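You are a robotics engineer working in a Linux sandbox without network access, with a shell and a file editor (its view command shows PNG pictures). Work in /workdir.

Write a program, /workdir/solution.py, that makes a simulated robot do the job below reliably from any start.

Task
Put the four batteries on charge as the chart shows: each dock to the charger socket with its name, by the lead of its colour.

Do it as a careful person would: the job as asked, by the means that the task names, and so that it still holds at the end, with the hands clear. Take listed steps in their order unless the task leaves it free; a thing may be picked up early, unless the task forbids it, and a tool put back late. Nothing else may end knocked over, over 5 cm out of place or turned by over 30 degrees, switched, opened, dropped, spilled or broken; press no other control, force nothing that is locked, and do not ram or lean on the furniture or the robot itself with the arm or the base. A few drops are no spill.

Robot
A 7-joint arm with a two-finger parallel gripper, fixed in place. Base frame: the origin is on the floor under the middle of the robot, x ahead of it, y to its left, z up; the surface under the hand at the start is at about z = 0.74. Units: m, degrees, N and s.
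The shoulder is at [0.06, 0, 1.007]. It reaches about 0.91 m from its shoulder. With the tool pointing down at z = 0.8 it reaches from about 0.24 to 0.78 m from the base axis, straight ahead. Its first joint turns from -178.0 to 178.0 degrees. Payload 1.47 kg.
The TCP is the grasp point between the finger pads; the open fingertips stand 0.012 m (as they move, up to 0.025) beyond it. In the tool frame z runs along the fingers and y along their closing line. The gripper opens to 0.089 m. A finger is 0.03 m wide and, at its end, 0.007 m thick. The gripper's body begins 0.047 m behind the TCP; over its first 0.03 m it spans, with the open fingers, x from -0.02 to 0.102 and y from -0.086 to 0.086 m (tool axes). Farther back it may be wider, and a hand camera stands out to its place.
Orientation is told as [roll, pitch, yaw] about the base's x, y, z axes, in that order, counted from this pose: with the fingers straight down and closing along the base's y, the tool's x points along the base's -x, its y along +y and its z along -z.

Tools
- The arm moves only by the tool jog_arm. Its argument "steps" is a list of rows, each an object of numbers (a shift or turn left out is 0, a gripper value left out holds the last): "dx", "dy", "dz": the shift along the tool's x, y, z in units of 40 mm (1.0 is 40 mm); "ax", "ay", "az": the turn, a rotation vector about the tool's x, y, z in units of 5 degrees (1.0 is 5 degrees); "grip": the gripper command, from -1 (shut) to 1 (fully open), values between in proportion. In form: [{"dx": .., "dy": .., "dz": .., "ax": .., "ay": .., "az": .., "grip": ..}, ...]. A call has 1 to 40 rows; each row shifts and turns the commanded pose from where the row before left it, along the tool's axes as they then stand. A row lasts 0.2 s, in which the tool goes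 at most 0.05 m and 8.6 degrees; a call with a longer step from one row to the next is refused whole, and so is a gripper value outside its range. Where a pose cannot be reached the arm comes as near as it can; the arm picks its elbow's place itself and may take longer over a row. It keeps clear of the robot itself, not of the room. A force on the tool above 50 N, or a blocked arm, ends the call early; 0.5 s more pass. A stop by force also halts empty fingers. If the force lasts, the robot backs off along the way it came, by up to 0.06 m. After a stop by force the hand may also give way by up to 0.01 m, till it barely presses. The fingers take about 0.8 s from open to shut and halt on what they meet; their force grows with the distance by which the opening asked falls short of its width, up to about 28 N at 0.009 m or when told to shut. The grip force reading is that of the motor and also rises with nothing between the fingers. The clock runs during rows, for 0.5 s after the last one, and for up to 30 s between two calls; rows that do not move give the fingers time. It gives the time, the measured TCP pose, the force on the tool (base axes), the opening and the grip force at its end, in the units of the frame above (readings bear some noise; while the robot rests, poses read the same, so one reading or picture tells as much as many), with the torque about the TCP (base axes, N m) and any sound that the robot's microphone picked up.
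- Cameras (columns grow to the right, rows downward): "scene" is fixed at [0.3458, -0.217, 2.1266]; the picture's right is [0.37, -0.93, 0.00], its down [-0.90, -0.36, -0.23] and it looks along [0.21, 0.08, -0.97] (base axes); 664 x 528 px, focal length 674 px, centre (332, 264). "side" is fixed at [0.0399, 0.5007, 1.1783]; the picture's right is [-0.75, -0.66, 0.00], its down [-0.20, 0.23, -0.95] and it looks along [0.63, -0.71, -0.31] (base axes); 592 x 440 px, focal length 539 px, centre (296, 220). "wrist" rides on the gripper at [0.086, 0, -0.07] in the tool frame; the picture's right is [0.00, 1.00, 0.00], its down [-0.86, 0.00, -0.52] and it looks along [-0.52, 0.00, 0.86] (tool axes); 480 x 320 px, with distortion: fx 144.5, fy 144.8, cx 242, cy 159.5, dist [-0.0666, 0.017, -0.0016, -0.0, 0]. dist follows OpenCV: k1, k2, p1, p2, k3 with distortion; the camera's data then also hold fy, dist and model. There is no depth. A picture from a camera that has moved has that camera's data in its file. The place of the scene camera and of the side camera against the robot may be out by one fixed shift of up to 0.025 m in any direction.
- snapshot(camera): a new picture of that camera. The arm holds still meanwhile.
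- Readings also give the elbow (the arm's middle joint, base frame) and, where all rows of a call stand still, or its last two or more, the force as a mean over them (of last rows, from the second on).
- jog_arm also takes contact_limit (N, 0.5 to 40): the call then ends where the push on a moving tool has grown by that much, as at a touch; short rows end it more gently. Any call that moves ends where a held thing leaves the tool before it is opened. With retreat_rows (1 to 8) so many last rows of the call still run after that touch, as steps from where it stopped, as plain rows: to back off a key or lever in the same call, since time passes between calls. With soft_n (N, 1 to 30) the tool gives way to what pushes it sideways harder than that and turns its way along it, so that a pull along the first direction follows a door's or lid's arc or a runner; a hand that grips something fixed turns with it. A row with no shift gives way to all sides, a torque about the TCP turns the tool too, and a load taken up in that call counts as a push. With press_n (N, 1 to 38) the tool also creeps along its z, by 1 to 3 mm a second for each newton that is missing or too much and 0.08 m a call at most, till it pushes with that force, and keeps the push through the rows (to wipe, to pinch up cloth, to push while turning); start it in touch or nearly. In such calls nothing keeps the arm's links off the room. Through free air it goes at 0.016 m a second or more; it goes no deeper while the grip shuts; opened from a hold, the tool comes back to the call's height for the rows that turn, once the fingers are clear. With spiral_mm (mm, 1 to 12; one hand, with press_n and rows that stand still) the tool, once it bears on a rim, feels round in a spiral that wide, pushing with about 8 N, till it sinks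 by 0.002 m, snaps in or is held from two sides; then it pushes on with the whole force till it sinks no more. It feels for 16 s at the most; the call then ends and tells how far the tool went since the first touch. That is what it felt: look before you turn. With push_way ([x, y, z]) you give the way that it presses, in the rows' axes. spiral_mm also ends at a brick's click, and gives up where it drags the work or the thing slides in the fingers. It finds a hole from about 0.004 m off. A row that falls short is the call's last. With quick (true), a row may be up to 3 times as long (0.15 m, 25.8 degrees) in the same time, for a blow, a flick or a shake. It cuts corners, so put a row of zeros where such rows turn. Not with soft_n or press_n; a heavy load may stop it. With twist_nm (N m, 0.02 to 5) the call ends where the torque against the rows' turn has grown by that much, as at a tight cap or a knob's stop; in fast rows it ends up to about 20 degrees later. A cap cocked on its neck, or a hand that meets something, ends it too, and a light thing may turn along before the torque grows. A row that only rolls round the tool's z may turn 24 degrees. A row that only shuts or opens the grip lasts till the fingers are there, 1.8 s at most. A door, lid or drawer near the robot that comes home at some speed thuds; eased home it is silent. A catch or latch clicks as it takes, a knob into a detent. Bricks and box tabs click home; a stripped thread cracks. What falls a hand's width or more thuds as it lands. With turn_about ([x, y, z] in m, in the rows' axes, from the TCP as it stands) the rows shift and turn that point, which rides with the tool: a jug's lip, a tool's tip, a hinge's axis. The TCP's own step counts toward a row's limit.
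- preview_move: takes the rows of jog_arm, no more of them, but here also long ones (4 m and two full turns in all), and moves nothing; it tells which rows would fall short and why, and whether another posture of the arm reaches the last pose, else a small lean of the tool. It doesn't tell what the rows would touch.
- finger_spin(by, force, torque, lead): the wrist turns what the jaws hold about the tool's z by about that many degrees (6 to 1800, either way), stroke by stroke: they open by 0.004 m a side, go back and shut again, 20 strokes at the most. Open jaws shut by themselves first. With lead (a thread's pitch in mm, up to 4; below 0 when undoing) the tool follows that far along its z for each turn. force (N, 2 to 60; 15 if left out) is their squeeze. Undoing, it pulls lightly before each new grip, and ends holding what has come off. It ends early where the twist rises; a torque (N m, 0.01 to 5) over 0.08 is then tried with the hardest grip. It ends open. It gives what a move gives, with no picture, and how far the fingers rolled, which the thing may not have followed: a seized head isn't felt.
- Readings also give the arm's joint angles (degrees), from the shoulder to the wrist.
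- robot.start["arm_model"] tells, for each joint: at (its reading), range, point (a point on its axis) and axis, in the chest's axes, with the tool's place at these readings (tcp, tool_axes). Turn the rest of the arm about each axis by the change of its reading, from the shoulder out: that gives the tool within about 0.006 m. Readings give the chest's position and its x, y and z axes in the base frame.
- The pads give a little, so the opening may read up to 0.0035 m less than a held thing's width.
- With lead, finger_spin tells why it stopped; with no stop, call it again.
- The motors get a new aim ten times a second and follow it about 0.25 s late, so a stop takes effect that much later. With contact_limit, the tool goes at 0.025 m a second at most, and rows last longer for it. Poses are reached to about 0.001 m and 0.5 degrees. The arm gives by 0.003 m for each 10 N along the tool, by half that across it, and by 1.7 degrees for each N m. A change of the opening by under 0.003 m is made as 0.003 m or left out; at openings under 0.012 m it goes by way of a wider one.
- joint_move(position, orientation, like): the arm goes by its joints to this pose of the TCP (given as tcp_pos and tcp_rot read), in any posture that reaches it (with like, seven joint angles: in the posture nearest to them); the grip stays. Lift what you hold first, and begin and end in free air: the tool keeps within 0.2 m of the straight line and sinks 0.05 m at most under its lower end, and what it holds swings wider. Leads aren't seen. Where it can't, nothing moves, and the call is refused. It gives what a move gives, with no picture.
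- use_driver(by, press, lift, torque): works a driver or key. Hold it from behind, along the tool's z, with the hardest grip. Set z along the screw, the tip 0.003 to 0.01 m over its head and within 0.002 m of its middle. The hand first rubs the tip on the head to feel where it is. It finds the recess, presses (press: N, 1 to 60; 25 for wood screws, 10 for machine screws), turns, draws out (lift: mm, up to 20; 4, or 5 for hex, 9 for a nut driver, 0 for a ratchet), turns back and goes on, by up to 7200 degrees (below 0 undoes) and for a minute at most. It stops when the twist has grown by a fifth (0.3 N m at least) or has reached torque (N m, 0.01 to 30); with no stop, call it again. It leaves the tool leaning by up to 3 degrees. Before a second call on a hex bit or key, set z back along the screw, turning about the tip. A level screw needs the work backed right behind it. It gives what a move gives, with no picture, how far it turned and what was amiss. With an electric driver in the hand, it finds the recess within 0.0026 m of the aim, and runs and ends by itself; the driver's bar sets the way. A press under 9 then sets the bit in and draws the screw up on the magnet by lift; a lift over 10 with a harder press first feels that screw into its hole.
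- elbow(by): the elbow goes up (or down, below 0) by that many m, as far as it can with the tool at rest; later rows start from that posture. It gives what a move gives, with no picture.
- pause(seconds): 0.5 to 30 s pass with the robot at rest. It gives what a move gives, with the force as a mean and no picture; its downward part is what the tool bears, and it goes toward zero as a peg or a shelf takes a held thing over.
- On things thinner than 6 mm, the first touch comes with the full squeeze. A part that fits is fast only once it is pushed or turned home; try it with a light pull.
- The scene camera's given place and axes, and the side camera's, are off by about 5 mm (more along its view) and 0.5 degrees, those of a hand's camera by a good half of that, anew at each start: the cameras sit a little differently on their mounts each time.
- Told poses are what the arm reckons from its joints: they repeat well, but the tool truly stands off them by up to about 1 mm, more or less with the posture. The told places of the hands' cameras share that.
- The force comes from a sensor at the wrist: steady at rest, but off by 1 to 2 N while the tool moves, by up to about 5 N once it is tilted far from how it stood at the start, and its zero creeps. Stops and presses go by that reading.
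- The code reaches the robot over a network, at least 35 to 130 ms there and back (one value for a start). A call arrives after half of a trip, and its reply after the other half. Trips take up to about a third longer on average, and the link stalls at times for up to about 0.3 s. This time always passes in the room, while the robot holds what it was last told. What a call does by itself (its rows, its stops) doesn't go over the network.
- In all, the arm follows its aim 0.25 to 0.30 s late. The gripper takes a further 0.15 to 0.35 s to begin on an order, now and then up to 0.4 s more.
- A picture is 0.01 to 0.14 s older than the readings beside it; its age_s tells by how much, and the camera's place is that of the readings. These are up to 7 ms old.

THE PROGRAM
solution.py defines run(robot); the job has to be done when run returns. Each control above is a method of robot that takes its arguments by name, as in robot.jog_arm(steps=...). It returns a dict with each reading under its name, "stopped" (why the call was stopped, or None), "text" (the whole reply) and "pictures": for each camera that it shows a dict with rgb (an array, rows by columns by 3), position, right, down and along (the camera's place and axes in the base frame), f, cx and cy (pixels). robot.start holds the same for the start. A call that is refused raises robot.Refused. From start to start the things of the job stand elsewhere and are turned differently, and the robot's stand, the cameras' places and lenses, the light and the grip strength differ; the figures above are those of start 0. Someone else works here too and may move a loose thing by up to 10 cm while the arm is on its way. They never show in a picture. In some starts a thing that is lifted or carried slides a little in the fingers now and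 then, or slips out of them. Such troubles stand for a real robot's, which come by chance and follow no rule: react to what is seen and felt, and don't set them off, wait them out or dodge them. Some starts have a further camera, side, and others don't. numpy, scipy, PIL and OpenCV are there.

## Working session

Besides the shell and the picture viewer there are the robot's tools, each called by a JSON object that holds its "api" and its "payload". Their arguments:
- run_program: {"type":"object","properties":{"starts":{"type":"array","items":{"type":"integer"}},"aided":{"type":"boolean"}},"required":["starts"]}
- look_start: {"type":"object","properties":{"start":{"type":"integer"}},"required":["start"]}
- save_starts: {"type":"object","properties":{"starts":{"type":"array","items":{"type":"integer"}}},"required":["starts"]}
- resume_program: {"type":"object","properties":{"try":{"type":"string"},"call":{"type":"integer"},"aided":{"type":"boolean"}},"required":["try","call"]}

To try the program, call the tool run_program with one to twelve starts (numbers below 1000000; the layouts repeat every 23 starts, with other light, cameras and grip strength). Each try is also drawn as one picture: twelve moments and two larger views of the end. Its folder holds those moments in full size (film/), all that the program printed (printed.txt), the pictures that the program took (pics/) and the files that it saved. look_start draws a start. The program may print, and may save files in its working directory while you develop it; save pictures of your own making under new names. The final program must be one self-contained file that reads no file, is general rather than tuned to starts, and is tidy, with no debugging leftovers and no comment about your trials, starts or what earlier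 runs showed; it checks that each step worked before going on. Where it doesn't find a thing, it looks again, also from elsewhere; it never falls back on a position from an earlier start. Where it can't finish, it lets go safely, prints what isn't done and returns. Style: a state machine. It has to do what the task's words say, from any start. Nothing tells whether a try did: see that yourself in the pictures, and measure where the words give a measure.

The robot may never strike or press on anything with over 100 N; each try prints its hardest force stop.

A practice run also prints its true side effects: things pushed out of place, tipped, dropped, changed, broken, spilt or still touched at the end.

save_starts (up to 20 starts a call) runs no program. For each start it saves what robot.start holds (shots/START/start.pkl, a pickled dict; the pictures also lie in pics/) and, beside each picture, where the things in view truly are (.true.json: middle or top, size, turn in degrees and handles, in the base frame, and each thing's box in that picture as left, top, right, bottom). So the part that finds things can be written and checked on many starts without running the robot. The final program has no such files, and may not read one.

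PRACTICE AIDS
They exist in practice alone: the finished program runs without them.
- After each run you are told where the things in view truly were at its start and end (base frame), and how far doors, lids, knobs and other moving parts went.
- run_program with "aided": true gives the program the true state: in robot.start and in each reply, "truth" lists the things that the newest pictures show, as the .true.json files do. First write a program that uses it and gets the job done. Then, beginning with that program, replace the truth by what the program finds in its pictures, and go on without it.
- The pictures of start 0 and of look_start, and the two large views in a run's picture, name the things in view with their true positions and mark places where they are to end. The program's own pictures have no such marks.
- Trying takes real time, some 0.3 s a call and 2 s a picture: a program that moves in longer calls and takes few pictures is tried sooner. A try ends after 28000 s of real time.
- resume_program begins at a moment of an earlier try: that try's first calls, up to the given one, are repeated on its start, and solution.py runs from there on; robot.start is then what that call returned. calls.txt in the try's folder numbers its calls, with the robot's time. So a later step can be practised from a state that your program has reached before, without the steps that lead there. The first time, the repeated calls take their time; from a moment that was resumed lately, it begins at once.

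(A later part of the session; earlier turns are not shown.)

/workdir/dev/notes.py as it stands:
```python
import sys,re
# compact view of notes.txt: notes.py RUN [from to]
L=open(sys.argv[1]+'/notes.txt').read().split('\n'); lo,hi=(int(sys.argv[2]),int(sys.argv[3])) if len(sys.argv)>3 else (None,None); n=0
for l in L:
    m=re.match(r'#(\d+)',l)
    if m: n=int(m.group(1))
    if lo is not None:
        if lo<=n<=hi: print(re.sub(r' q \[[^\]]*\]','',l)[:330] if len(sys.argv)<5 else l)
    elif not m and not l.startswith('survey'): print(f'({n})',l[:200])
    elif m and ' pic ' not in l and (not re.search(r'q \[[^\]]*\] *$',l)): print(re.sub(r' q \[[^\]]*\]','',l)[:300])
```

```bash
cd /workdir; cat src/b_view.py; cat dev/replay.py dev/at.py dev/mkresume.py
```

```text
# ---------------------------------------------------------------------------------------- pictures

def sample(image, pixels, outside=np.nan):
    """The image's values at pixel positions of any shape."""
    flat = pixels.reshape(-1, 2)
    padded = np.zeros((-(-len(flat) // 1000) * 1000, 2), np.float32)
    padded[:len(flat)] = flat
    values = cv2.remap(image, padded.reshape(-1, 1000, 2), None, cv2.INTER_LINEAR,
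                       borderMode=cv2.BORDER_CONSTANT, borderValue=(outside,) * 4)
    return values.reshape((-1,) + image.shape[2:])[:len(flat)].reshape(pixels.shape[:-1] + image.shape[2:])


def ramp(value, low, high):
    return np.clip((value - low) / (high - low), 0.0, 1.0)


class View:
    """A wrist picture with the hand's pose. The mount corrects the camera's told place and turn."""

    def __init__(self, picture, tool, opening, mount=None, wood=None):
        self.picture, self.tool, self.opening = picture, tool, opening
        self.mount = np.zeros(6) if mount is None else mount
        self.wood = wood
        self.rgb = picture["rgb"].astype(np.float32)
        self.value = self.rgb.max(axis=2)
        u, _, vt = np.linalg.svd(np.array([picture["right"], picture["down"], picture["along"]]).T)
        self.told = Frame(np.array(picture["position"], float), u @ vt)

    @property
    def camera(self):
        return Frame(self.told.to_base(self.mount[:3]),
                     self.told.axes @ Rotation.from_rotvec(self.mount[3:]).as_matrix())

    def project(self, points):
        pic, local = self.picture, self.camera.from_base(points)
        depth = np.maximum(local[..., 2], 0.4 * np.hypot(local[..., 0], local[..., 1]) + 1e-6)
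        x, y = local[..., 0] / depth, local[..., 1] / depth
        k1, k2, p1, p2, k3 = pic.get("dist", np.zeros(5))
        r = x * x + y * y
        gain = 1 + r * (k1 + r * (k2 + r * k3))
        u = x * gain + 2 * p1 * x * y + p2 * (r + 2 * x * x)
        v = y * gain + 2 * p2 * x * y + p1 * (r + 2 * y * y)
        return np.stack([pic["cx"] - 0.5 + pic["f"] * u, pic["cy"] - 0.5 + pic.get("fy", pic["f"]) * v], -1)

    def at(self, image, points, outside=np.nan):
        return sample(image, self.project(points), outside)

    def cover(self, points, grow=0):
        """The mask of the pixels that the convex hull of the points hides."""
        mask = np.zeros(self.value.shape, np.uint8)
        cv2.fillConvexPoly(mask, cv2.convexHull(np.round(self.project(points)).astype(np.int32).reshape(-1, 2)), 1)
        return cv2.dilate(mask, np.ones((2 * grow + 1,) * 2, np.uint8)) > 0

    @cached_property
    def chroma(self):
        """Log ratios of red and of blue to green, zero on the table's wood whatever the light."""
        logs = np.log((cv2.GaussianBlur(self.rgb, (0, 0), 0.6) + 6) / (self.wood + 6))
        return logs[..., 0] - logs[..., 1], logs[..., 2] - logs[..., 1]

    @cached_property
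    def colours(self):
        """For each lead's colour, how fully each pixel has it, from 0 to 1."""
        red, blue = self.chroma
        lit = ramp(self.value / self.wood.max(), 0.15, 0.3)
        masks = {"red": ramp(red + 0.6 * blue, 0.2, 0.65) * ramp(red, 0.05, 0.2) * ramp(blue + 0.3 * red, 0, 0.1),
                 "blue": ramp(blue - 0.5 * red, 0.45, 0.8) * ramp(blue, 0.3, 0.5),
                 "yellow": ramp(-blue - 1.5 * red, 0.18, 0.7) * ramp(-0.35 * blue - abs(red - 0.12 * blue), -0.06, 0.02),
                 "green": ramp(-red, 0.15, 0.52) * ramp(-0.3 * red - blue, -0.05, 0.1)}
        return {name: (mask * lit).astype(np.float32) for name, mask in masks.items()}

    @cached_property
    def clutter(self):
        """How unlike the bare table each pixel is, by its hue or its darkness, from 0 to 1."""
        dark = 1 - ramp(self.value / self.wood.max(), 0.2, 0.35)
        return np.maximum(ramp(np.hypot(*self.chroma), 0.25, 0.45), dark).astype(np.float32)

    @cached_property
    def hidden(self):
        """The pixels that show the hand itself."""
        inner = self.opening / 2
        sections = [(0.025, inner, inner + 0.008), (0.0, inner, inner + 0.013),
                    (-0.022, inner - 0.001, inner + 0.022), (-0.058, 0.008, max(0.058, inner + 0.04))]
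        mask = self.cover(self.tool.to_base(grid([-0.02, 0.03], [-0.055, 0.055], [-0.047, -0.07])))
        for side in (1, -1):
            for pair in zip(sections, sections[1:]):
                mask |= self.cover(self.tool.to_base([[x, side * y, z] for z, *ys in pair for y in ys
                                                      for x in (-0.015, 0.016)]), 1)
        return mask


# ------------------------------------------------------------------------- the station and the mount

def edge(start, end, count, bright):
    """Rows of a point on an edge, the edge's direction and the direction of its brighter side."""
    along = np.subtract(end, start)
    return np.hstack([np.linspace(start, end, count), np.tile(along / np.linalg.norm(along), (count, 1)),
                      np.tile(bright, (count, 1))])


def finger_edges(opening):
    """The outline of the dark fingers, in the tool's frame, when fully open or at the narrow opening."""
    tip = 0.0113 if opening > 0.06 else 0.0239
    front, back, inner, outer = 0.0158, -0.0137, opening / 2, opening / 2 + 0.0072
    rows = []
    for s in (1, -1):
        rows += [edge([front, s * (inner + 0.0025), tip], [front, s * (inner + 0.005), tip], 3, [0, 0, 1]),
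                 edge([0.01, s * inner, tip], [-0.01, s * inner, tip], 5, [0, -s, 0]),
                 edge([back, s * inner, tip - 0.005], [back, s * inner, tip - 0.028], 5, [0, -s, 0]),
                 edge([front, s * outer, tip - 0.003], [front, s * outer, tip - 0.011], 3, [0, s, 0])]
    return np.vstack(rows)


def face_edges():
    """The outlines of the docks' labels and of the charger's panel, in the station's frame."""
    rows = [edge([0, -0.075, PANEL_FOOT], [0, 0.075, PANEL_FOOT], 6, [0, 0, 1])]
    rows += [edge([0, y - 0.034, LABEL_FOOT], [0, y + 0.034, LABEL_FOOT], 5, [0, 0, 1]) for y in DOCKS]
    for s in (1, -1):
        rows.append(edge([0, s * PANEL_HALF, 0.02], [0, s * PANEL_HALF, 0.06], 4, [0, -s, 0]))
        rows += [edge([0, y, LABEL_FOOT + 0.004], [0, y, LABEL_TOP - 0.004], 2, [0, -s, 0])
                 for y in DOCKS + s * LABEL_HALF]
    return np.vstack(rows)


def edge_pixels(view, frame, edges):
    """Where edge points are expected in the picture, and their normals toward the brighter side."""
    pixels = view.project(frame.to_base(edges[:, :3]))
    along = view.project(frame.to_base(edges[:, :3] + 1e-4 * edges[:, 3:6])) - pixels
    bright = view.project(frame.to_base(edges[:, :3] + 1e-4 * edges[:, 6:])) - pixels
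    normals = along[:, ::-1] * [-1, 1] / (np.linalg.norm(along, axis=1, keepdims=True) + 1e-12)
    return pixels, normals * np.sign((normals * bright).sum(axis=1, keepdims=True))


def measure_edges(view, frame, edges, reach):
    """The edge points that show within reach pixels: their model points, pixels and normals."""
    pixels, normals = edge_pixels(view, frame, edges)
    steps = np.arange(-reach - 2, reach + 2.01, 0.25)
    profiles = sample(view.value, pixels[:, None] + steps[:, None] * normals[:, None])
    taps = np.linspace(-2, 2, 17)
    kernel = taps * np.exp(-taps ** 2 / 1.28)
    slopes = np.lib.stride_tricks.sliding_window_view(np.nan_to_num(profiles), 17, axis=1) @ kernel
    peak = slopes.argmax(axis=1)
    found = (np.isfinite(profiles).all(axis=1) & (peak > 0) & (peak < slopes.shape[1] - 1)
             & (slopes.max(axis=1) > 12 * kernel[taps > 0].sum()))
    slopes, peak = slopes[found], peak[found]
    before, top, after = (slopes[np.arange(len(peak)), peak + k] for k in (-1, 0, 1))
    offsets = -reach + 0.25 * (peak + 0.5 * (before - after) / np.minimum(before - 2 * top + after, -1e-9))
    return edges[found, :3], pixels[found] + offsets[:, None] * normals[found], normals[found]


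def measure_ports(view, station):
    """The charger's dark sockets that show, each as two measures like those of an edge."""
    span = np.arange(-0.009, 0.0091, 0.0004)
    patch = grid(0, span, span)
    radius = np.linalg.norm(patch, axis=-1)
    points, pixels = [], []
    for y in PORTS:
        model = np.array([0, y, SOCKET_Z])
        middle = model
        for _ in range(3):
            values = view.at(view.value, station.to_base(middle + patch))
            ground = np.median(values[(radius > 0.007) & (radius < 0.009)])
            darkness = (ground - values) * (radius < 0.0075)
            if not darkness.max() > 0.2 * ground:
                break
            weights = np.maximum(darkness - 0.3 * darkness.max(), 0)
            middle = middle + np.tensordot(weights, patch, 2) / weights.sum()
        else:
            points += [model] * 2
            pixels += [view.project(station.to_base(middle))] * 2
    return np.reshape(points, (-1, 3)), np.reshape(pixels, (-1, 2)), np.tile(np.eye(2), (len(points) // 2, 1))


def misfit(view, frame, measures):
    points, pixels, normals = measures
    return ((view.project(frame.to_base(points)) - pixels) * normals).sum(axis=1)


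def rough_mount(view):
    """The shift of the camera that lays the fingers' outline best on the picture."""
    edges = finger_edges(view.opening)
    image = cv2.GaussianBlur(np.minimum(view.value, 0.8 * np.median(view.value)), (0, 0), 0.8)
    span = np.arange(-0.012, 0.0121, 0.001)
    shifts = grid(span, span, span[::2]).reshape(-1, 3)
    view.mount = np.zeros(6)
    normals = edge_pixels(view, view.tool, edges)[1]
    pixels = view.project(view.tool.to_base(edges[:, :3]) - (shifts @ view.told.axes.T)[:, None])
    contrast = (sample(image, pixels + 1.5 * normals, 0) - sample(image, pixels - 1.5 * normals, 0)).mean(axis=1)
    return np.r_[shifts[contrast.argmax()], np.zeros(3)]


def rough_station(view):
    """The station's frame from the light and dark pattern of its face, or None."""
    step = 0.003
    span = np.arange(-85, 86) * step
    panel = np.abs(span) < PANEL_HALF
    labels = np.abs(span[:, None] - DOCKS).min(axis=1) < LABEL_HALF
    pattern = {0.006: np.zeros_like(panel), 0.024: panel, 0.0495: panel | labels, 0.066: panel}
    template = np.stack(list(pattern.values()), -1).astype(np.float32).reshape(1, -1)
    image = cv2.GaussianBlur(view.value, (0, 0), 0.7)
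    best, station = 0.5, None
    for heading in np.arange(-30, 31, 2):
        places = grid(np.arange(0.45, 0.9, 0.002), np.arange(-0.65, 0.65, step), TABLE) @ turn("z", heading).T
        seen = np.stack([view.at(image, places + [0, 0, z], 40) for z in pattern], -1)
        scores = cv2.matchTemplate(seen.reshape(len(seen), -1), template, cv2.TM_CCOEFF_NORMED)[:, ::len(pattern)]
        row, column = np.unravel_index(scores.argmax(), scores.shape)
        if scores[row, column] > best:
            best, station = scores[row, column], Frame.level(places[row, column + len(span) // 2], heading)
    return station


def adjust(views, mount, station):
    """Fits the camera's mount and the station's frame to all views together; None if they fit badly."""
    spread = np.array([0.004] * 3 + [0.007] * 3)
    state = np.r_[mount, station.origin, station.heading]

    def unpack(x):
        for view in views:
            view.mount = x[:6]
        return Frame.level(x[6:9], x[9])

    for reach in (6, 4, 3, 2, 1.5):
        station = unpack(state)
        fingers = [measure_edges(v, v.tool, finger_edges(v.opening), min(reach, 2)) for v in views]
        faces = [measure_edges(v, station, face_edges(), reach) for v in views]
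        ports = [measure_ports(v, station) for v in views]

        def residuals(x):
            frame = unpack(x)
            return np.concatenate([misfit(v, v.tool, m) / 0.6 for v, m in zip(views, fingers)]
                                  + [misfit(v, frame, m) / 0.4 for v, m in zip(views, faces)]
                                  + [misfit(v, frame, m) / 0.2 for v, m in zip(views, ports) if reach < 4]
                                  + [x[:6] / spread, [(x[8] - TABLE) / 0.0003]])

        state = least_squares(residuals, state, x_scale=np.r_[spread, [0.003] * 3, 1], loss="soft_l1").x
    station = unpack(state)
    errors = np.abs(np.concatenate([misfit(v, station, m) for v, m in zip(views, ports)]))
    return (state[:6], station) if (errors < 0.7).sum() >= 16 else None


def wood_colour(view, station):
    pixels = view.at(view.rgb, station.to_base(grid(np.arange(-0.25, -0.03, 0.004), np.arange(-0.2, 0.2, 0.004), 0)))
    return np.nanmedian(pixels.reshape(-1, 3), axis=0)


def read_station(views, station):
    """For each lead's colour, the places of its dock and of the charger's socket with the dock's name."""
    def face(y, half, foot, top):
        points = station.to_base(grid(0, y + np.linspace(half, -half, 160), np.linspace(top, foot, 24)))
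        nearest = min(views, key=lambda view: np.linalg.norm(view.camera.origin - points[80, 12])
                      + np.isnan(view.at(view.value, points)).any())
        return nearest, points.transpose(1, 0, 2)

    hues, names = [], []
    for y in DOCKS:
        view, points = face(y, LABEL_HALF - 0.003, LABEL_FOOT + 0.0018, LABEL_TOP - 0.0015)
        hues.append([view.at(view.colours[colour], points, 0).mean() for colour in COLOURS])
        label = view.at(view.rgb, points, 0)
        ground = np.median(np.hstack([label[:, :10], label[:, -10:]]), axis=(0, 1))
        ink = np.abs((label - ground).sum(axis=2))
        columns = np.flatnonzero(ink.mean(axis=0) > 0.4 * np.percentile(ink.mean(axis=0), 90))
        names.append(cv2.GaussianBlur(cv2.resize(ink[:, columns[0]:columns[-1] + 1], (144, 20)), (0, 0), 2))
    likeness = np.zeros((4, 4))
    for j, y in enumerate(PORTS):
        view, points = face(y, WORD_HALF / 0.9, WORD_FOOT - 0.0007, WORD_TOP + 0.0007)
        ink = -view.at(view.value, points, 0)
        for i, name in enumerate(names):
            likeness[i, j] = max(cv2.matchTemplate(ink, cv2.resize(name, (width, 20)), cv2.TM_CCOEFF_NORMED).max()
                                 for width in (136, 140, 144, 148))
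    docks, colours = linear_sum_assignment(hues, maximize=True)
    ports = linear_sum_assignment(likeness, maximize=True)[1]
    if np.array(hues)[docks, colours].min() < 0.15 or likeness[docks, ports].mean() < 0.45:
        return None
    return {COLOURS[c]: (DOCKS[d], PORTS[p]) for d, c, p in zip(docks, colours, ports)}


# replay.py RUN call [call..]: re-plans from the survey that ended at that call (seated plugs from the notes)
exec(open('/workdir/dev/load.py').read())
import re
run=sys.argv[1]; L,V,st,W=load(run)
for call in map(int,sys.argv[2:]):
    class R: start=dict(tcp_pos=[0,0,0],tcp_rot=[0,0,0],width=0,contact_force=[0,0,0],text='',stopped=None,**{'joint angles':[0]*7})
    j=Job(R); j.station=st; j.leads=[Lead(c,st,sorted(y)) for c,y in W.items()]
    n=0
    for l in open(run+'/notes.txt'):
        m=re.match(r'#(\d+)',l)
        if m: n=int(m.group(1))
        m=re.match(r'push (\w+) (\S+) home',l)
        if m and n<call: [x for x in j.leads if x.colour==m.group(1)][0].seated.add(float(m.group(2)))
    last=max(i for i,l in enumerate(L) if l['n']<=call and 'survey' in l['tag']); first=last
    while 'survey' in L[first-1]['tag'] and L[first]['n']-L[first-1]['n']<=2: first-=1
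    it=iter(V[first:]); j.look=lambda: next(it); j.travel=lambda p: True; j.arm.settle=lambda p: None
    print('==',call); t=time.time(); s=j.survey()
    while s.__name__ in('choose','approach'): s=s()
    print('   ->',s.__name__,round(time.time()-t,1),'s'); T=j.transfer
    if s.__name__=='relocate': print('     ',j.lead.colour,st.from_base(T.grip.pose.origin),round(T.grip.pose.heading),'clutter',round(T.grip.clutter),'run-in',T.grip.run_in,'top',round(T.path[0].origin[2]-TABLE,2),'->',st.from_base(T.path[-1].origin),round(T.path[-1].heading))
# at.py RUN:call,... scale ncols [crop]: the picture taken at or before each call
import pickle,sys,cv2,numpy as np
ims=[]; sc=float(sys.argv[2]); nc=int(sys.argv[3]); crop=[int(v) for v in sys.argv[4].split(',')] if len(sys.argv)>4 else [0,0,480,250]
for part in sys.argv[1].split('+'):
    run,calls=part.split(':'); L=pickle.load(open(f'/workdir/runs/{run}/log.pkl','rb'))
    for c in calls.split(','):
        i=max(i for i,l in enumerate(L) if l['n']<=int(c))
        im=cv2.resize(L[i]['pic']['rgb'][crop[1]:crop[3],crop[0]:crop[2]],None,fx=sc,fy=sc,interpolation=cv2.INTER_CUBIC)
        cv2.putText(im,f"{run[9:]}: {L[i]['tag']} ({i})",(5,im.shape[0]-8),0,0.55,(255,255,255),2); ims.append(im)
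H,W=ims[0].shape[:2]; out=np.zeros((H*((len(ims)+nc-1)//nc),W*nc,3),np.uint8)
for k,im in enumerate(ims): out[k//nc*H:k//nc*H+H,k%nc*W:k%nc*W+W]=im
cv2.imwrite('/workdir/tmp/sheet.png',out[...,::-1])
# mkresume.py RUN: builds a test solution.py that goes on from a moment of RUN with its calibration
exec(open('/workdir/dev/load.py').read())
import os
L,V,st,W=load(sys.argv[1]); os.system('/workdir/build.sh')
open('/workdir/solution.py','a').write(f'''

def _prepare(self):
    self.arm.grip = 2 * self.arm.opening / FULL_OPENING - 1
    self.mount = np.array({V[0].mount.tolist()}); self.wood = np.array({V[0].wood.tolist()}, np.float32)
    self.station = Frame.level({st.origin.tolist()}, {st.heading})
    self.leads = [Lead(c, self.station, sorted(y)) for c, y in {({c:tuple(map(float,y)) for c,y in W.items()})}.items()]
    self.travel(self.pose(*SURVEY_LOOKS[0])); v = self.look()
    for l in self.leads:
        l.seated = {{y for y in l.sockets if seat_gap(v, self.station, l.colour, y) is not None}}
    _pk.dump((self.mount, self.wood, self.station.origin, self.station.heading), open("cal.pkl", "wb"))
    return self.survey
Job.prepare = _prepare
''')
```

```bash
cd /workdir; python3 dev/notes.py runs/021_start29 140 470 2>&1 | cut -c1-260 | head -90
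```

```text
#140 nudge t304 [0.68 -0.0701 0.7995] [-0.2 19.9 179.8] F [-2.3 0.5 0.3] w 0.013 27.5 
#141 nudge t305 [0.6805 -0.0704 0.7996] [-0.2 19.7 179.8] F [-4 0.2 -0.2] w 0.013 27.4 
#142 nudge t306 [0.6814 -0.0701 0.7989] [-0.2 19.5 179.8] F [-7 0.6 0.8] w 0.013 27.8 
#143 nudge t308 [0.6825 -0.0695 0.7986] [-0.3 19.4 179.9] F [-9.8 1.5 2.3] w 0.013 27.9 
#144 nudge t309 [0.6835 -0.0697 0.7986] [-0.3 19.3 179.8] F [-13.4 1.6 4] w 0.013 27.5 
#145 nudge t310 [0.6841 -0.0699 0.7986] [-0.3 19.1 179.9] F [-16.6 1.8 5.4] w 0.013 28 
#146 rock t312 [0.6851 -0.0698 0.7988] [-0.1 18.9 -179.9] F [-14.3 1.4 4.2] w 0.013 27.9 
#147 nudge t314 [0.6852 -0.0698 0.7989] [-0.1 18.8 -179.9] F [-17.8 1.6 5.8] w 0.013 28.1 
#148 rock t316 [0.6869 -0.0696 0.7986] [-0.1 19.1 179.8] F [-12.8 1.6 3.5] w 0.013 27.9 
#149 nudge t318 [0.687 -0.0696 0.7987] [-0.1 18.9 179.8] F [-17.1 1.7 5.5] w 0.013 27.2 
#150 rock t320 [0.6887 -0.0697 0.7983] [-0.2 19.2 -179.9] F [-12.4 1.9 3.1] w 0.0133 27.7  heard: snap
push yellow 0.02 home -0.5:-0 0.7:2 1.2:3 2.1:6 3.2:9 4.2:13 4.8:16 R 5.9:17 R 7.7:17 R [-11.8 1.4 3.2]
#151 nudge t322 [0.6885 -0.0696 0.7981] [-0.1 19.8 -179.9] F [1.5 2.3 -4.9] w 0.0133 27.9 
#152 jaws t324 [0.6886 -0.0697 0.7981] [-0.2 19.7 -179.9] F [0.3 0.3 0.1] w 0.0227 0 
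#153 move t325 [0.6746 -0.07 0.8373] [-0.2 19.7 179.7] F [0 -0.2 0] w 0.023 0 
#154 jaws t326 [0.6748 -0.0701 0.8375] [-0.2 19.7 179.7] F [0 -0.1 0.4] w 0.0299 0.1 
#155 move t328 [0.6158 -0.0692 0.8494] [0.1 20.3 179.8] F [0.5 -0.3 0.3] w 0.0299 0 
#156 pic 35 look<look<gap_before
gap yellow 0.02 0.0002
#157 move t330 [0.5255 -0.0896 0.9103] [0.3 17.1 -179.9] F [0 0.3 0.4] w 0.0299 0 
#158 pic 36 look<look<survey
#159 move t332 [0.4558 -0.0093 0.8908] [0 -0.1 179.9] F [0.7 0 0.2] w 0.0299 0.1 
#160 pic 37 look<look<survey
#161 move t336 [0.4562 -0.1693 0.8884] [-0.2 -0.2 180] F [-0.3 -0.1 0.4] w 0.0299 0.2 
#162 pic 38 look<look<survey
survey 3 {red:[[-0.1927 0.1248 -22.75 0.8674 -24] [-0.2693 0.259 32.11 0.7052 102]] yellow:[[-0.06915 -0.03522 -58.85 1.013 18]] green:[[-0.2456 -0.03547 -28.87 0.9786 -108] [-0.1861 0.04884 -14.57 0.9726 72]]}
touch {yellow:[[green blue] []] green:[[yellow blue] []]}
#163 move t339 [0.5815 -0.1248 0.8249] [-0.1 19.9 -179.9] F [0 -0.5 0.1] w 0.0299 0.1 
#164 pic 39 look<look<approach
approach yellow -0.129 [-0.07023 -0.03474] winding -57.04 1.081 [15.66 0.025]
#165 jaws t340 [0.5813 -0.1246 0.825] [-0.1 19.9 -179.9] F [-0.1 -0.2 0.3] w 0.0248 0.1 
#166 move t344 [0.6367 -0.1145 0.795] [-0.1 20.3 122.6] F [0 0.6 0.4] w 0.0248 0 
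#167 move t346 [0.6364 -0.1146 0.7745] [0 19.9 123.1] F [-0.5 -0.3 2] w 0.0248 0.1 stopped in row 1: the force on the tool changed by as much as was asked; the commanded pose now lies on the row's line, as far along as the tool got
#168 jaws t347 [0.6352 -0.1147 0.7748] [0 19.9 123.1] F [0.1 -0.5 2] w 0.0252 0 
#169 move t348 [0.6279 -0.1027 0.8112] [0.1 19.9 123.2] F [0.1 0 0.5] w 0.0248 0 
#170 jaws t349 [0.6281 -0.1032 0.8118] [0 19.9 123.2] F [0.1 -0.1 0.3] w 0.0299 0 
#171 move t353 [0.5258 -0.089 0.9097] [-0.1 17.2 179.8] F [0.4 -0.2 -0.2] w 0.0299 0 
#172 pic 40 look<look<survey
#173 move t356 [0.4558 -0.0092 0.8895] [0.4 -0.1 179.8] F [0.1 0.1 0.3] w 0.0299 0.1 
#174 pic 41 look<look<survey
#175 move t359 [0.456 -0.1692 0.8889] [-0.2 0 179.8] F [-0.1 0.1 0.3] w 0.0299 0.1 
#176 pic 42 look<look<survey
survey 3 {red:[[-0.1928 0.1248 -22.16 0.8908 -24] [-0.2695 0.2592 31.32 0.7152 102]] yellow:[[-0.06666 -0.03328 -66.4 1.039 -24]] green:[[-0.1859 0.04908 -13.69 0.9967 72] [-0.2456 -0.0357 -26.91 0.9871 -108]]}
touch {yellow:[[green blue] []] green:[[yellow blue] []]}
#177 move t362 [0.5842 -0.1216 0.8243] [-0.1 19.8 -179.8] F [0.2 0.2 0.3] w 0.0299 0.1 
#178 pic 43 look<look<approach
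approach yellow -0.129 [-0.06764 -0.03282] winding -63.11 1.082 [81.41 0.019]
tow False
#179 jaws t365 [0.5841 -0.1214 0.8244] [-0.1 19.7 -179.8] F [0.2 0.3 0.3] w 0.0187 0.1 
#180 move t368 [0.6414 -0.1119 0.7946] [-0.1 20.1 116.5] F [0.6 0 0.5] w 0.0187 0 
#181 move t370 [0.6412 -0.1102 0.7759] [-0.3 20 116.5] F [-1.6 0.5 0.1] w 0.0187 0 stopped in row 1: the force on the tool changed by as much as was asked; the commanded pose now lies on the row's line, as far along as the tool got
#182 jaws t371 [0.6422 -0.1105 0.7762] [-0.2 20 117] F [-1.4 0.8 0.5] w 0.0187 0.2 
#183 move t372 [0.6357 -0.0977 0.814] [-0.3 20 117] F [-0.4 -0.3 0.1] w 0.0187 0.1 
#184 jaws t374 [0.6361 -0.0977 0.8134] [-0.3 20 117] F [-0.4 -0.2 -0.2] w 0.0299 0 
#185 move t378 [0.526 -0.0888 0.9103] [0.1 17.1 179.7] F [0.1 0.1 -0.2] w 0.0299 0.1 
#186 pic 44 look<look<survey
#187 move t380 [0.4551 -0.009 0.8905] [0 -0.1 179.9] F [0.5 0.3 0.7] w 0.0299 0.1 
#188 pic 45 look<look<survey
#189 move t383 [0.4565 -0.1698 0.8891] [-0.1 -0.1 179.9] F [0.2 0.1 0.2] w 0.0299 0 
#190 pic 46 look<look<survey
survey 3 {red:[[-0.1928 0.1245 -22.91 0.8203 -24] [-0.2682 0.2579 64.53 0.6987 0]] yellow:[[-0.06139 -0.03044 -60.12 1.039 -120]] green:[[-0.1856 0.04882 -13.56 0.99 72] [-0.2457 -0.03577 -28.43 0.9857 -108]]}
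touch {yellow:[[green blue] []] green:[[yellow blue] []]}
#191 move t387 [0.5898 -0.1191 0.8246] [0.1 19.9 180] F [0 -0.4 -0.3] w 0.0299 0.1 
#192 pic 47 look<look<approach
approach yellow -0.129 [-0.06255 -0.02933] winding -58.65 1.081 [78.18 0.019]
tow False
#193 jaws t389 [0.5896 -0.119 0.8245] [0.1 19.9 -180] F [0.2 -0.2 0] w 0.0187 0.1 
#194 move t393 [0.6461 -0.1076 0.7948] [0 20 121.3] F [0 -0.6 0.3] w 0.0187 0 
#195 move t394 [0.6473 -0.1069 0.7748] [-0.1 20 121.3] F [-1.6 0.8 1.8] w 0.0187 0.1 stopped in row 1: the force on the tool changed by as much as was asked; the commanded pose now lies on the row's line, as far along as the tool got
#196 jaws t396 [0.6468 -0.1077 0.7751] [-0.1 20 121.3] F [-0.8 1 1.3] w 0.0187 0.1 
#197 move t396 [0.6394 -0.0958 0.8119] [-0.1 20 121.3] F [-0.1 -0.1 0.2] w 0.0187 0 
#198 jaws t398 [0.6396 -0.0959 0.8119] [-0.1 20 121.3] F [-0.1 -0.3 0] w 0.0299 0.1 
#199 move t402 [0.5256 -0.0893 0.9097] [0.2 17.2 -179.7] F [0.3 0 0.2] w 0.0299 0.1 
#200 pic 48 look<look<survey
#201 move t404 [0.4559 -0.0089 0.8905] [0 -0.2 179.8] F [0.1 -0.3 0.1] w 0.0299 0.1 
#202 pic 49 look<look<survey
#203 move t408 [0.4555 -0.1695 0.889] [-0.1 -0.2 179.7] F [0.3 -0.1 0.4] w 0.0299 0 
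#204 pic 50 look<look<survey
survey 3 {red:[[-0.1927 0.1246 -22.95 0.8859 -24] [-0.2699 0.2603 30.84 0.7329 102]] yellow:[[-0.05857 -0.02817 -57.73 1.009 -126]] green:[[-0.1859 0.04926 -13.33 0.9875 72] [-0.2458 -0.03558 -29.32 0.9803 -108]]}
touch {yellow:[[green blue] []] green:[[yellow blue] []]}
#205 move t411 [0.5926 -0.1174 0.8254] [0 20.2 -179.9] F [0.4 0.2 0.3] w 0.0299 0 
#206 pic 51 look<look<approach
approach yellow -0.129 [-0.05982 -0.02773] winding -55.89 1.08 [96.06 0.019]
tow False
#207 jaws t413 [0.5917 -0.117 0.8252] [0 20.2 -179.9] F [0.3 0.2 0.4] w 0.0187 0.1 
#208 move t416 [0.6488 -0.1063 0.7948] [0.2 19.9 124.1] F [0.3 -0.3 -0.1] w 0.0187 0.1 
#209 move t418 [0.6492 -0.1064 0.7889] [-0.1 20 124] F [-0.6 -0.2 3.1] w 0.0187 0 stopped in row 1: the force on the tool changed by as much as was asked; the commanded pose now lies on the row's line, as far along as the tool got
#210 jaws t419 [0.6492 -0.1064 0.7889] [-0.1 20 124] F [-0.9 -0.4 2.8] w 0.0187 0.1 
#211 move t420 [0.6411 -0.095 0.826] [-0.1 20 124] F [0 -0.4 0.3] w 0.0187 0.1 
#212 jaws t421 [0.6411 -0.095 0.826] [-0.1 20 124] F [-0.1 -0.3 0.3] w 0.0299 0 
```

```bash
cd /workdir; python3 dev/at.py 021_start29:158,164,178,206 2 2 ; grep -v "^#" runs/021_start29/notes.txt | cut -c1-220 | sed -n 1,110p | grep -v "^survey\|^touch" | head -70
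```

```text
station [0.7157 -0.08946 0.7396] -0.06125 {red:[0.217 0.06] blue:[0.129 -0.02] yellow:[-0.129 0.02] green:[-0.217 -0.06]}
stage green for blue True
relocate green [-0.2578 0.06203 0.02639] -48.36 0.2707 top 0.2418 to [-0.378 0.04 0.02839] -90.06
taken True 0.0025
approach blue -0.02 [-0.1704 0.1346] winding -31.67 1.052 [0 0.028]
held 0.001 0.013
held 0.002 0.013
push blue -0.02 home -1.6:0 0.3:2 1.5:4 2.6:6 3.4:8 4.2:11 5.0:15 8.4:12 [-12.4 0.5 2.5]
gap blue -0.02 0.0006
approach blue 0.129 [-0.1279 0.1767] winding 57.35 1.04 [0 0.028]
held 0.0028 0.013
held 0.001 0.0133
push blue 0.129 home -0.4:0 0.4:3 1.4:5 2.7:4 3.5:8 4.3:11 5.2:14 5.8:18 R [-10.6 -0.5 2.6]
gap blue 0.129 0.001
stage red for yellow True
relocate red [-0.274 -0.09146 0.02639] 30.71 3.783 top 0.2468 to [-0.383 0.17 0.02839] 89.94
taken True 0.0036
approach yellow 0.02 [-0.04604 -0.1061] winding -23.12 1.064 None
tow True
relocate yellow [-0.101 -0.08313 0.02942] -17.18 3.159 top 0.1448 to [-0.1395 -0.07072 0.03142] 6.241
taken True 0.0032
approach yellow 0.02 [-0.09871 -0.1593] winding -45.84 1.067 [0 0.028]
held 0.0026 0.013
held 0.0012 0.013
push yellow 0.02 home -0.5:-0 0.7:2 1.2:3 2.1:6 3.2:9 4.2:13 4.8:16 R 5.9:17 R 7.7:17 R [-11.8 1.4 3.2]
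gap yellow 0.02 0.0002
approach yellow -0.129 [-0.07023 -0.03474] winding -57.04 1.081 [15.66 0.025]
approach yellow -0.129 [-0.06764 -0.03282] winding -63.11 1.082 [81.41 0.019]
tow False
approach yellow -0.129 [-0.06255 -0.02933] winding -58.65 1.081 [78.18 0.019]
tow False
approach yellow -0.129 [-0.05982 -0.02773] winding -55.89 1.08 [96.06 0.019]
tow False
approach green -0.217 [-0.2451 -0.03594] winding -28.61 0.9793 [0 0.028]
held 0.002 0.0133
held 0.0018 0.013
push green -0.217 home -0.7:0 0.1:3 1.0:5 3.0:6 3.6:8 4.8:11 6.9:10 9.0:12 [-11.6 3.3 1.2]
gap green -0.217 -0.0004
approach green -0.06 [-0.1697 0.001727] winding 86.62 1.011 [0 0.028]
held 0.0042 0.013
held 0.001 0.0133
push green -0.06 home -1.2:-0 0.3:1 1.1:4 2.0:5 3.6:5 4.9:9 5.6:11 7.7:11 9.5:11 [-11 0.7 1.1]
gap green -0.06 -0.0002
approach red 0.06 [-0.1926 0.1249] winding -22.22 1.001 [0 0.028]
held 0.0012 0.0133
held 0.001 0.0133
push red 0.06 home -0.9:0 0.6:2 1.5:5 3.7:4 4.6:6 5.6:7 7.1:8 9.5:8 [-7.6 -0.4 -1.3]
gap red 0.06 -2.949e-17
approach red 0.217 [-0.2504 0.2504] winding 106.9 0.9341 [0.004849 0.028]
held 0.005 0.013
held 0.0018 0.0133
push red 0.217 home -1.0:1 -0.3:3 0.5:4 2.2:6 3.3:8 3.9:11 6.4:10 8.0:12 [-11.6 -0.9 2.3]
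gap red 0.217 0.0002
approach yellow -0.129 [-0.05508 -0.02888] winding -52.23 1.08 [108 0.019]
tow False
approach yellow -0.129 [-0.05277 -0.02936] winding -50.9 1.075 [97.22 0.019]
tow False
approach yellow -0.129 [-0.05213 -0.02915] winding -49.38 1.073 [113.9 0.022]
tow False
approach yellow -0.129 [-0.05214 -0.0297] winding -49.67 1.078 [102.5 0.019]
tow False
approach yellow -0.129 [-0.05216 -0.03022] winding -48.76 1.072 [118.1 0.019]
tow False
approach yellow -0.129 [-0.05236 -0.03035] winding -48.64 1.076 [114.2 0.019]
tow False
approach yellow -0.129 [-0.05258 -0.03015] winding -49.46 1.076 [108.5 0.019]
tow False
```

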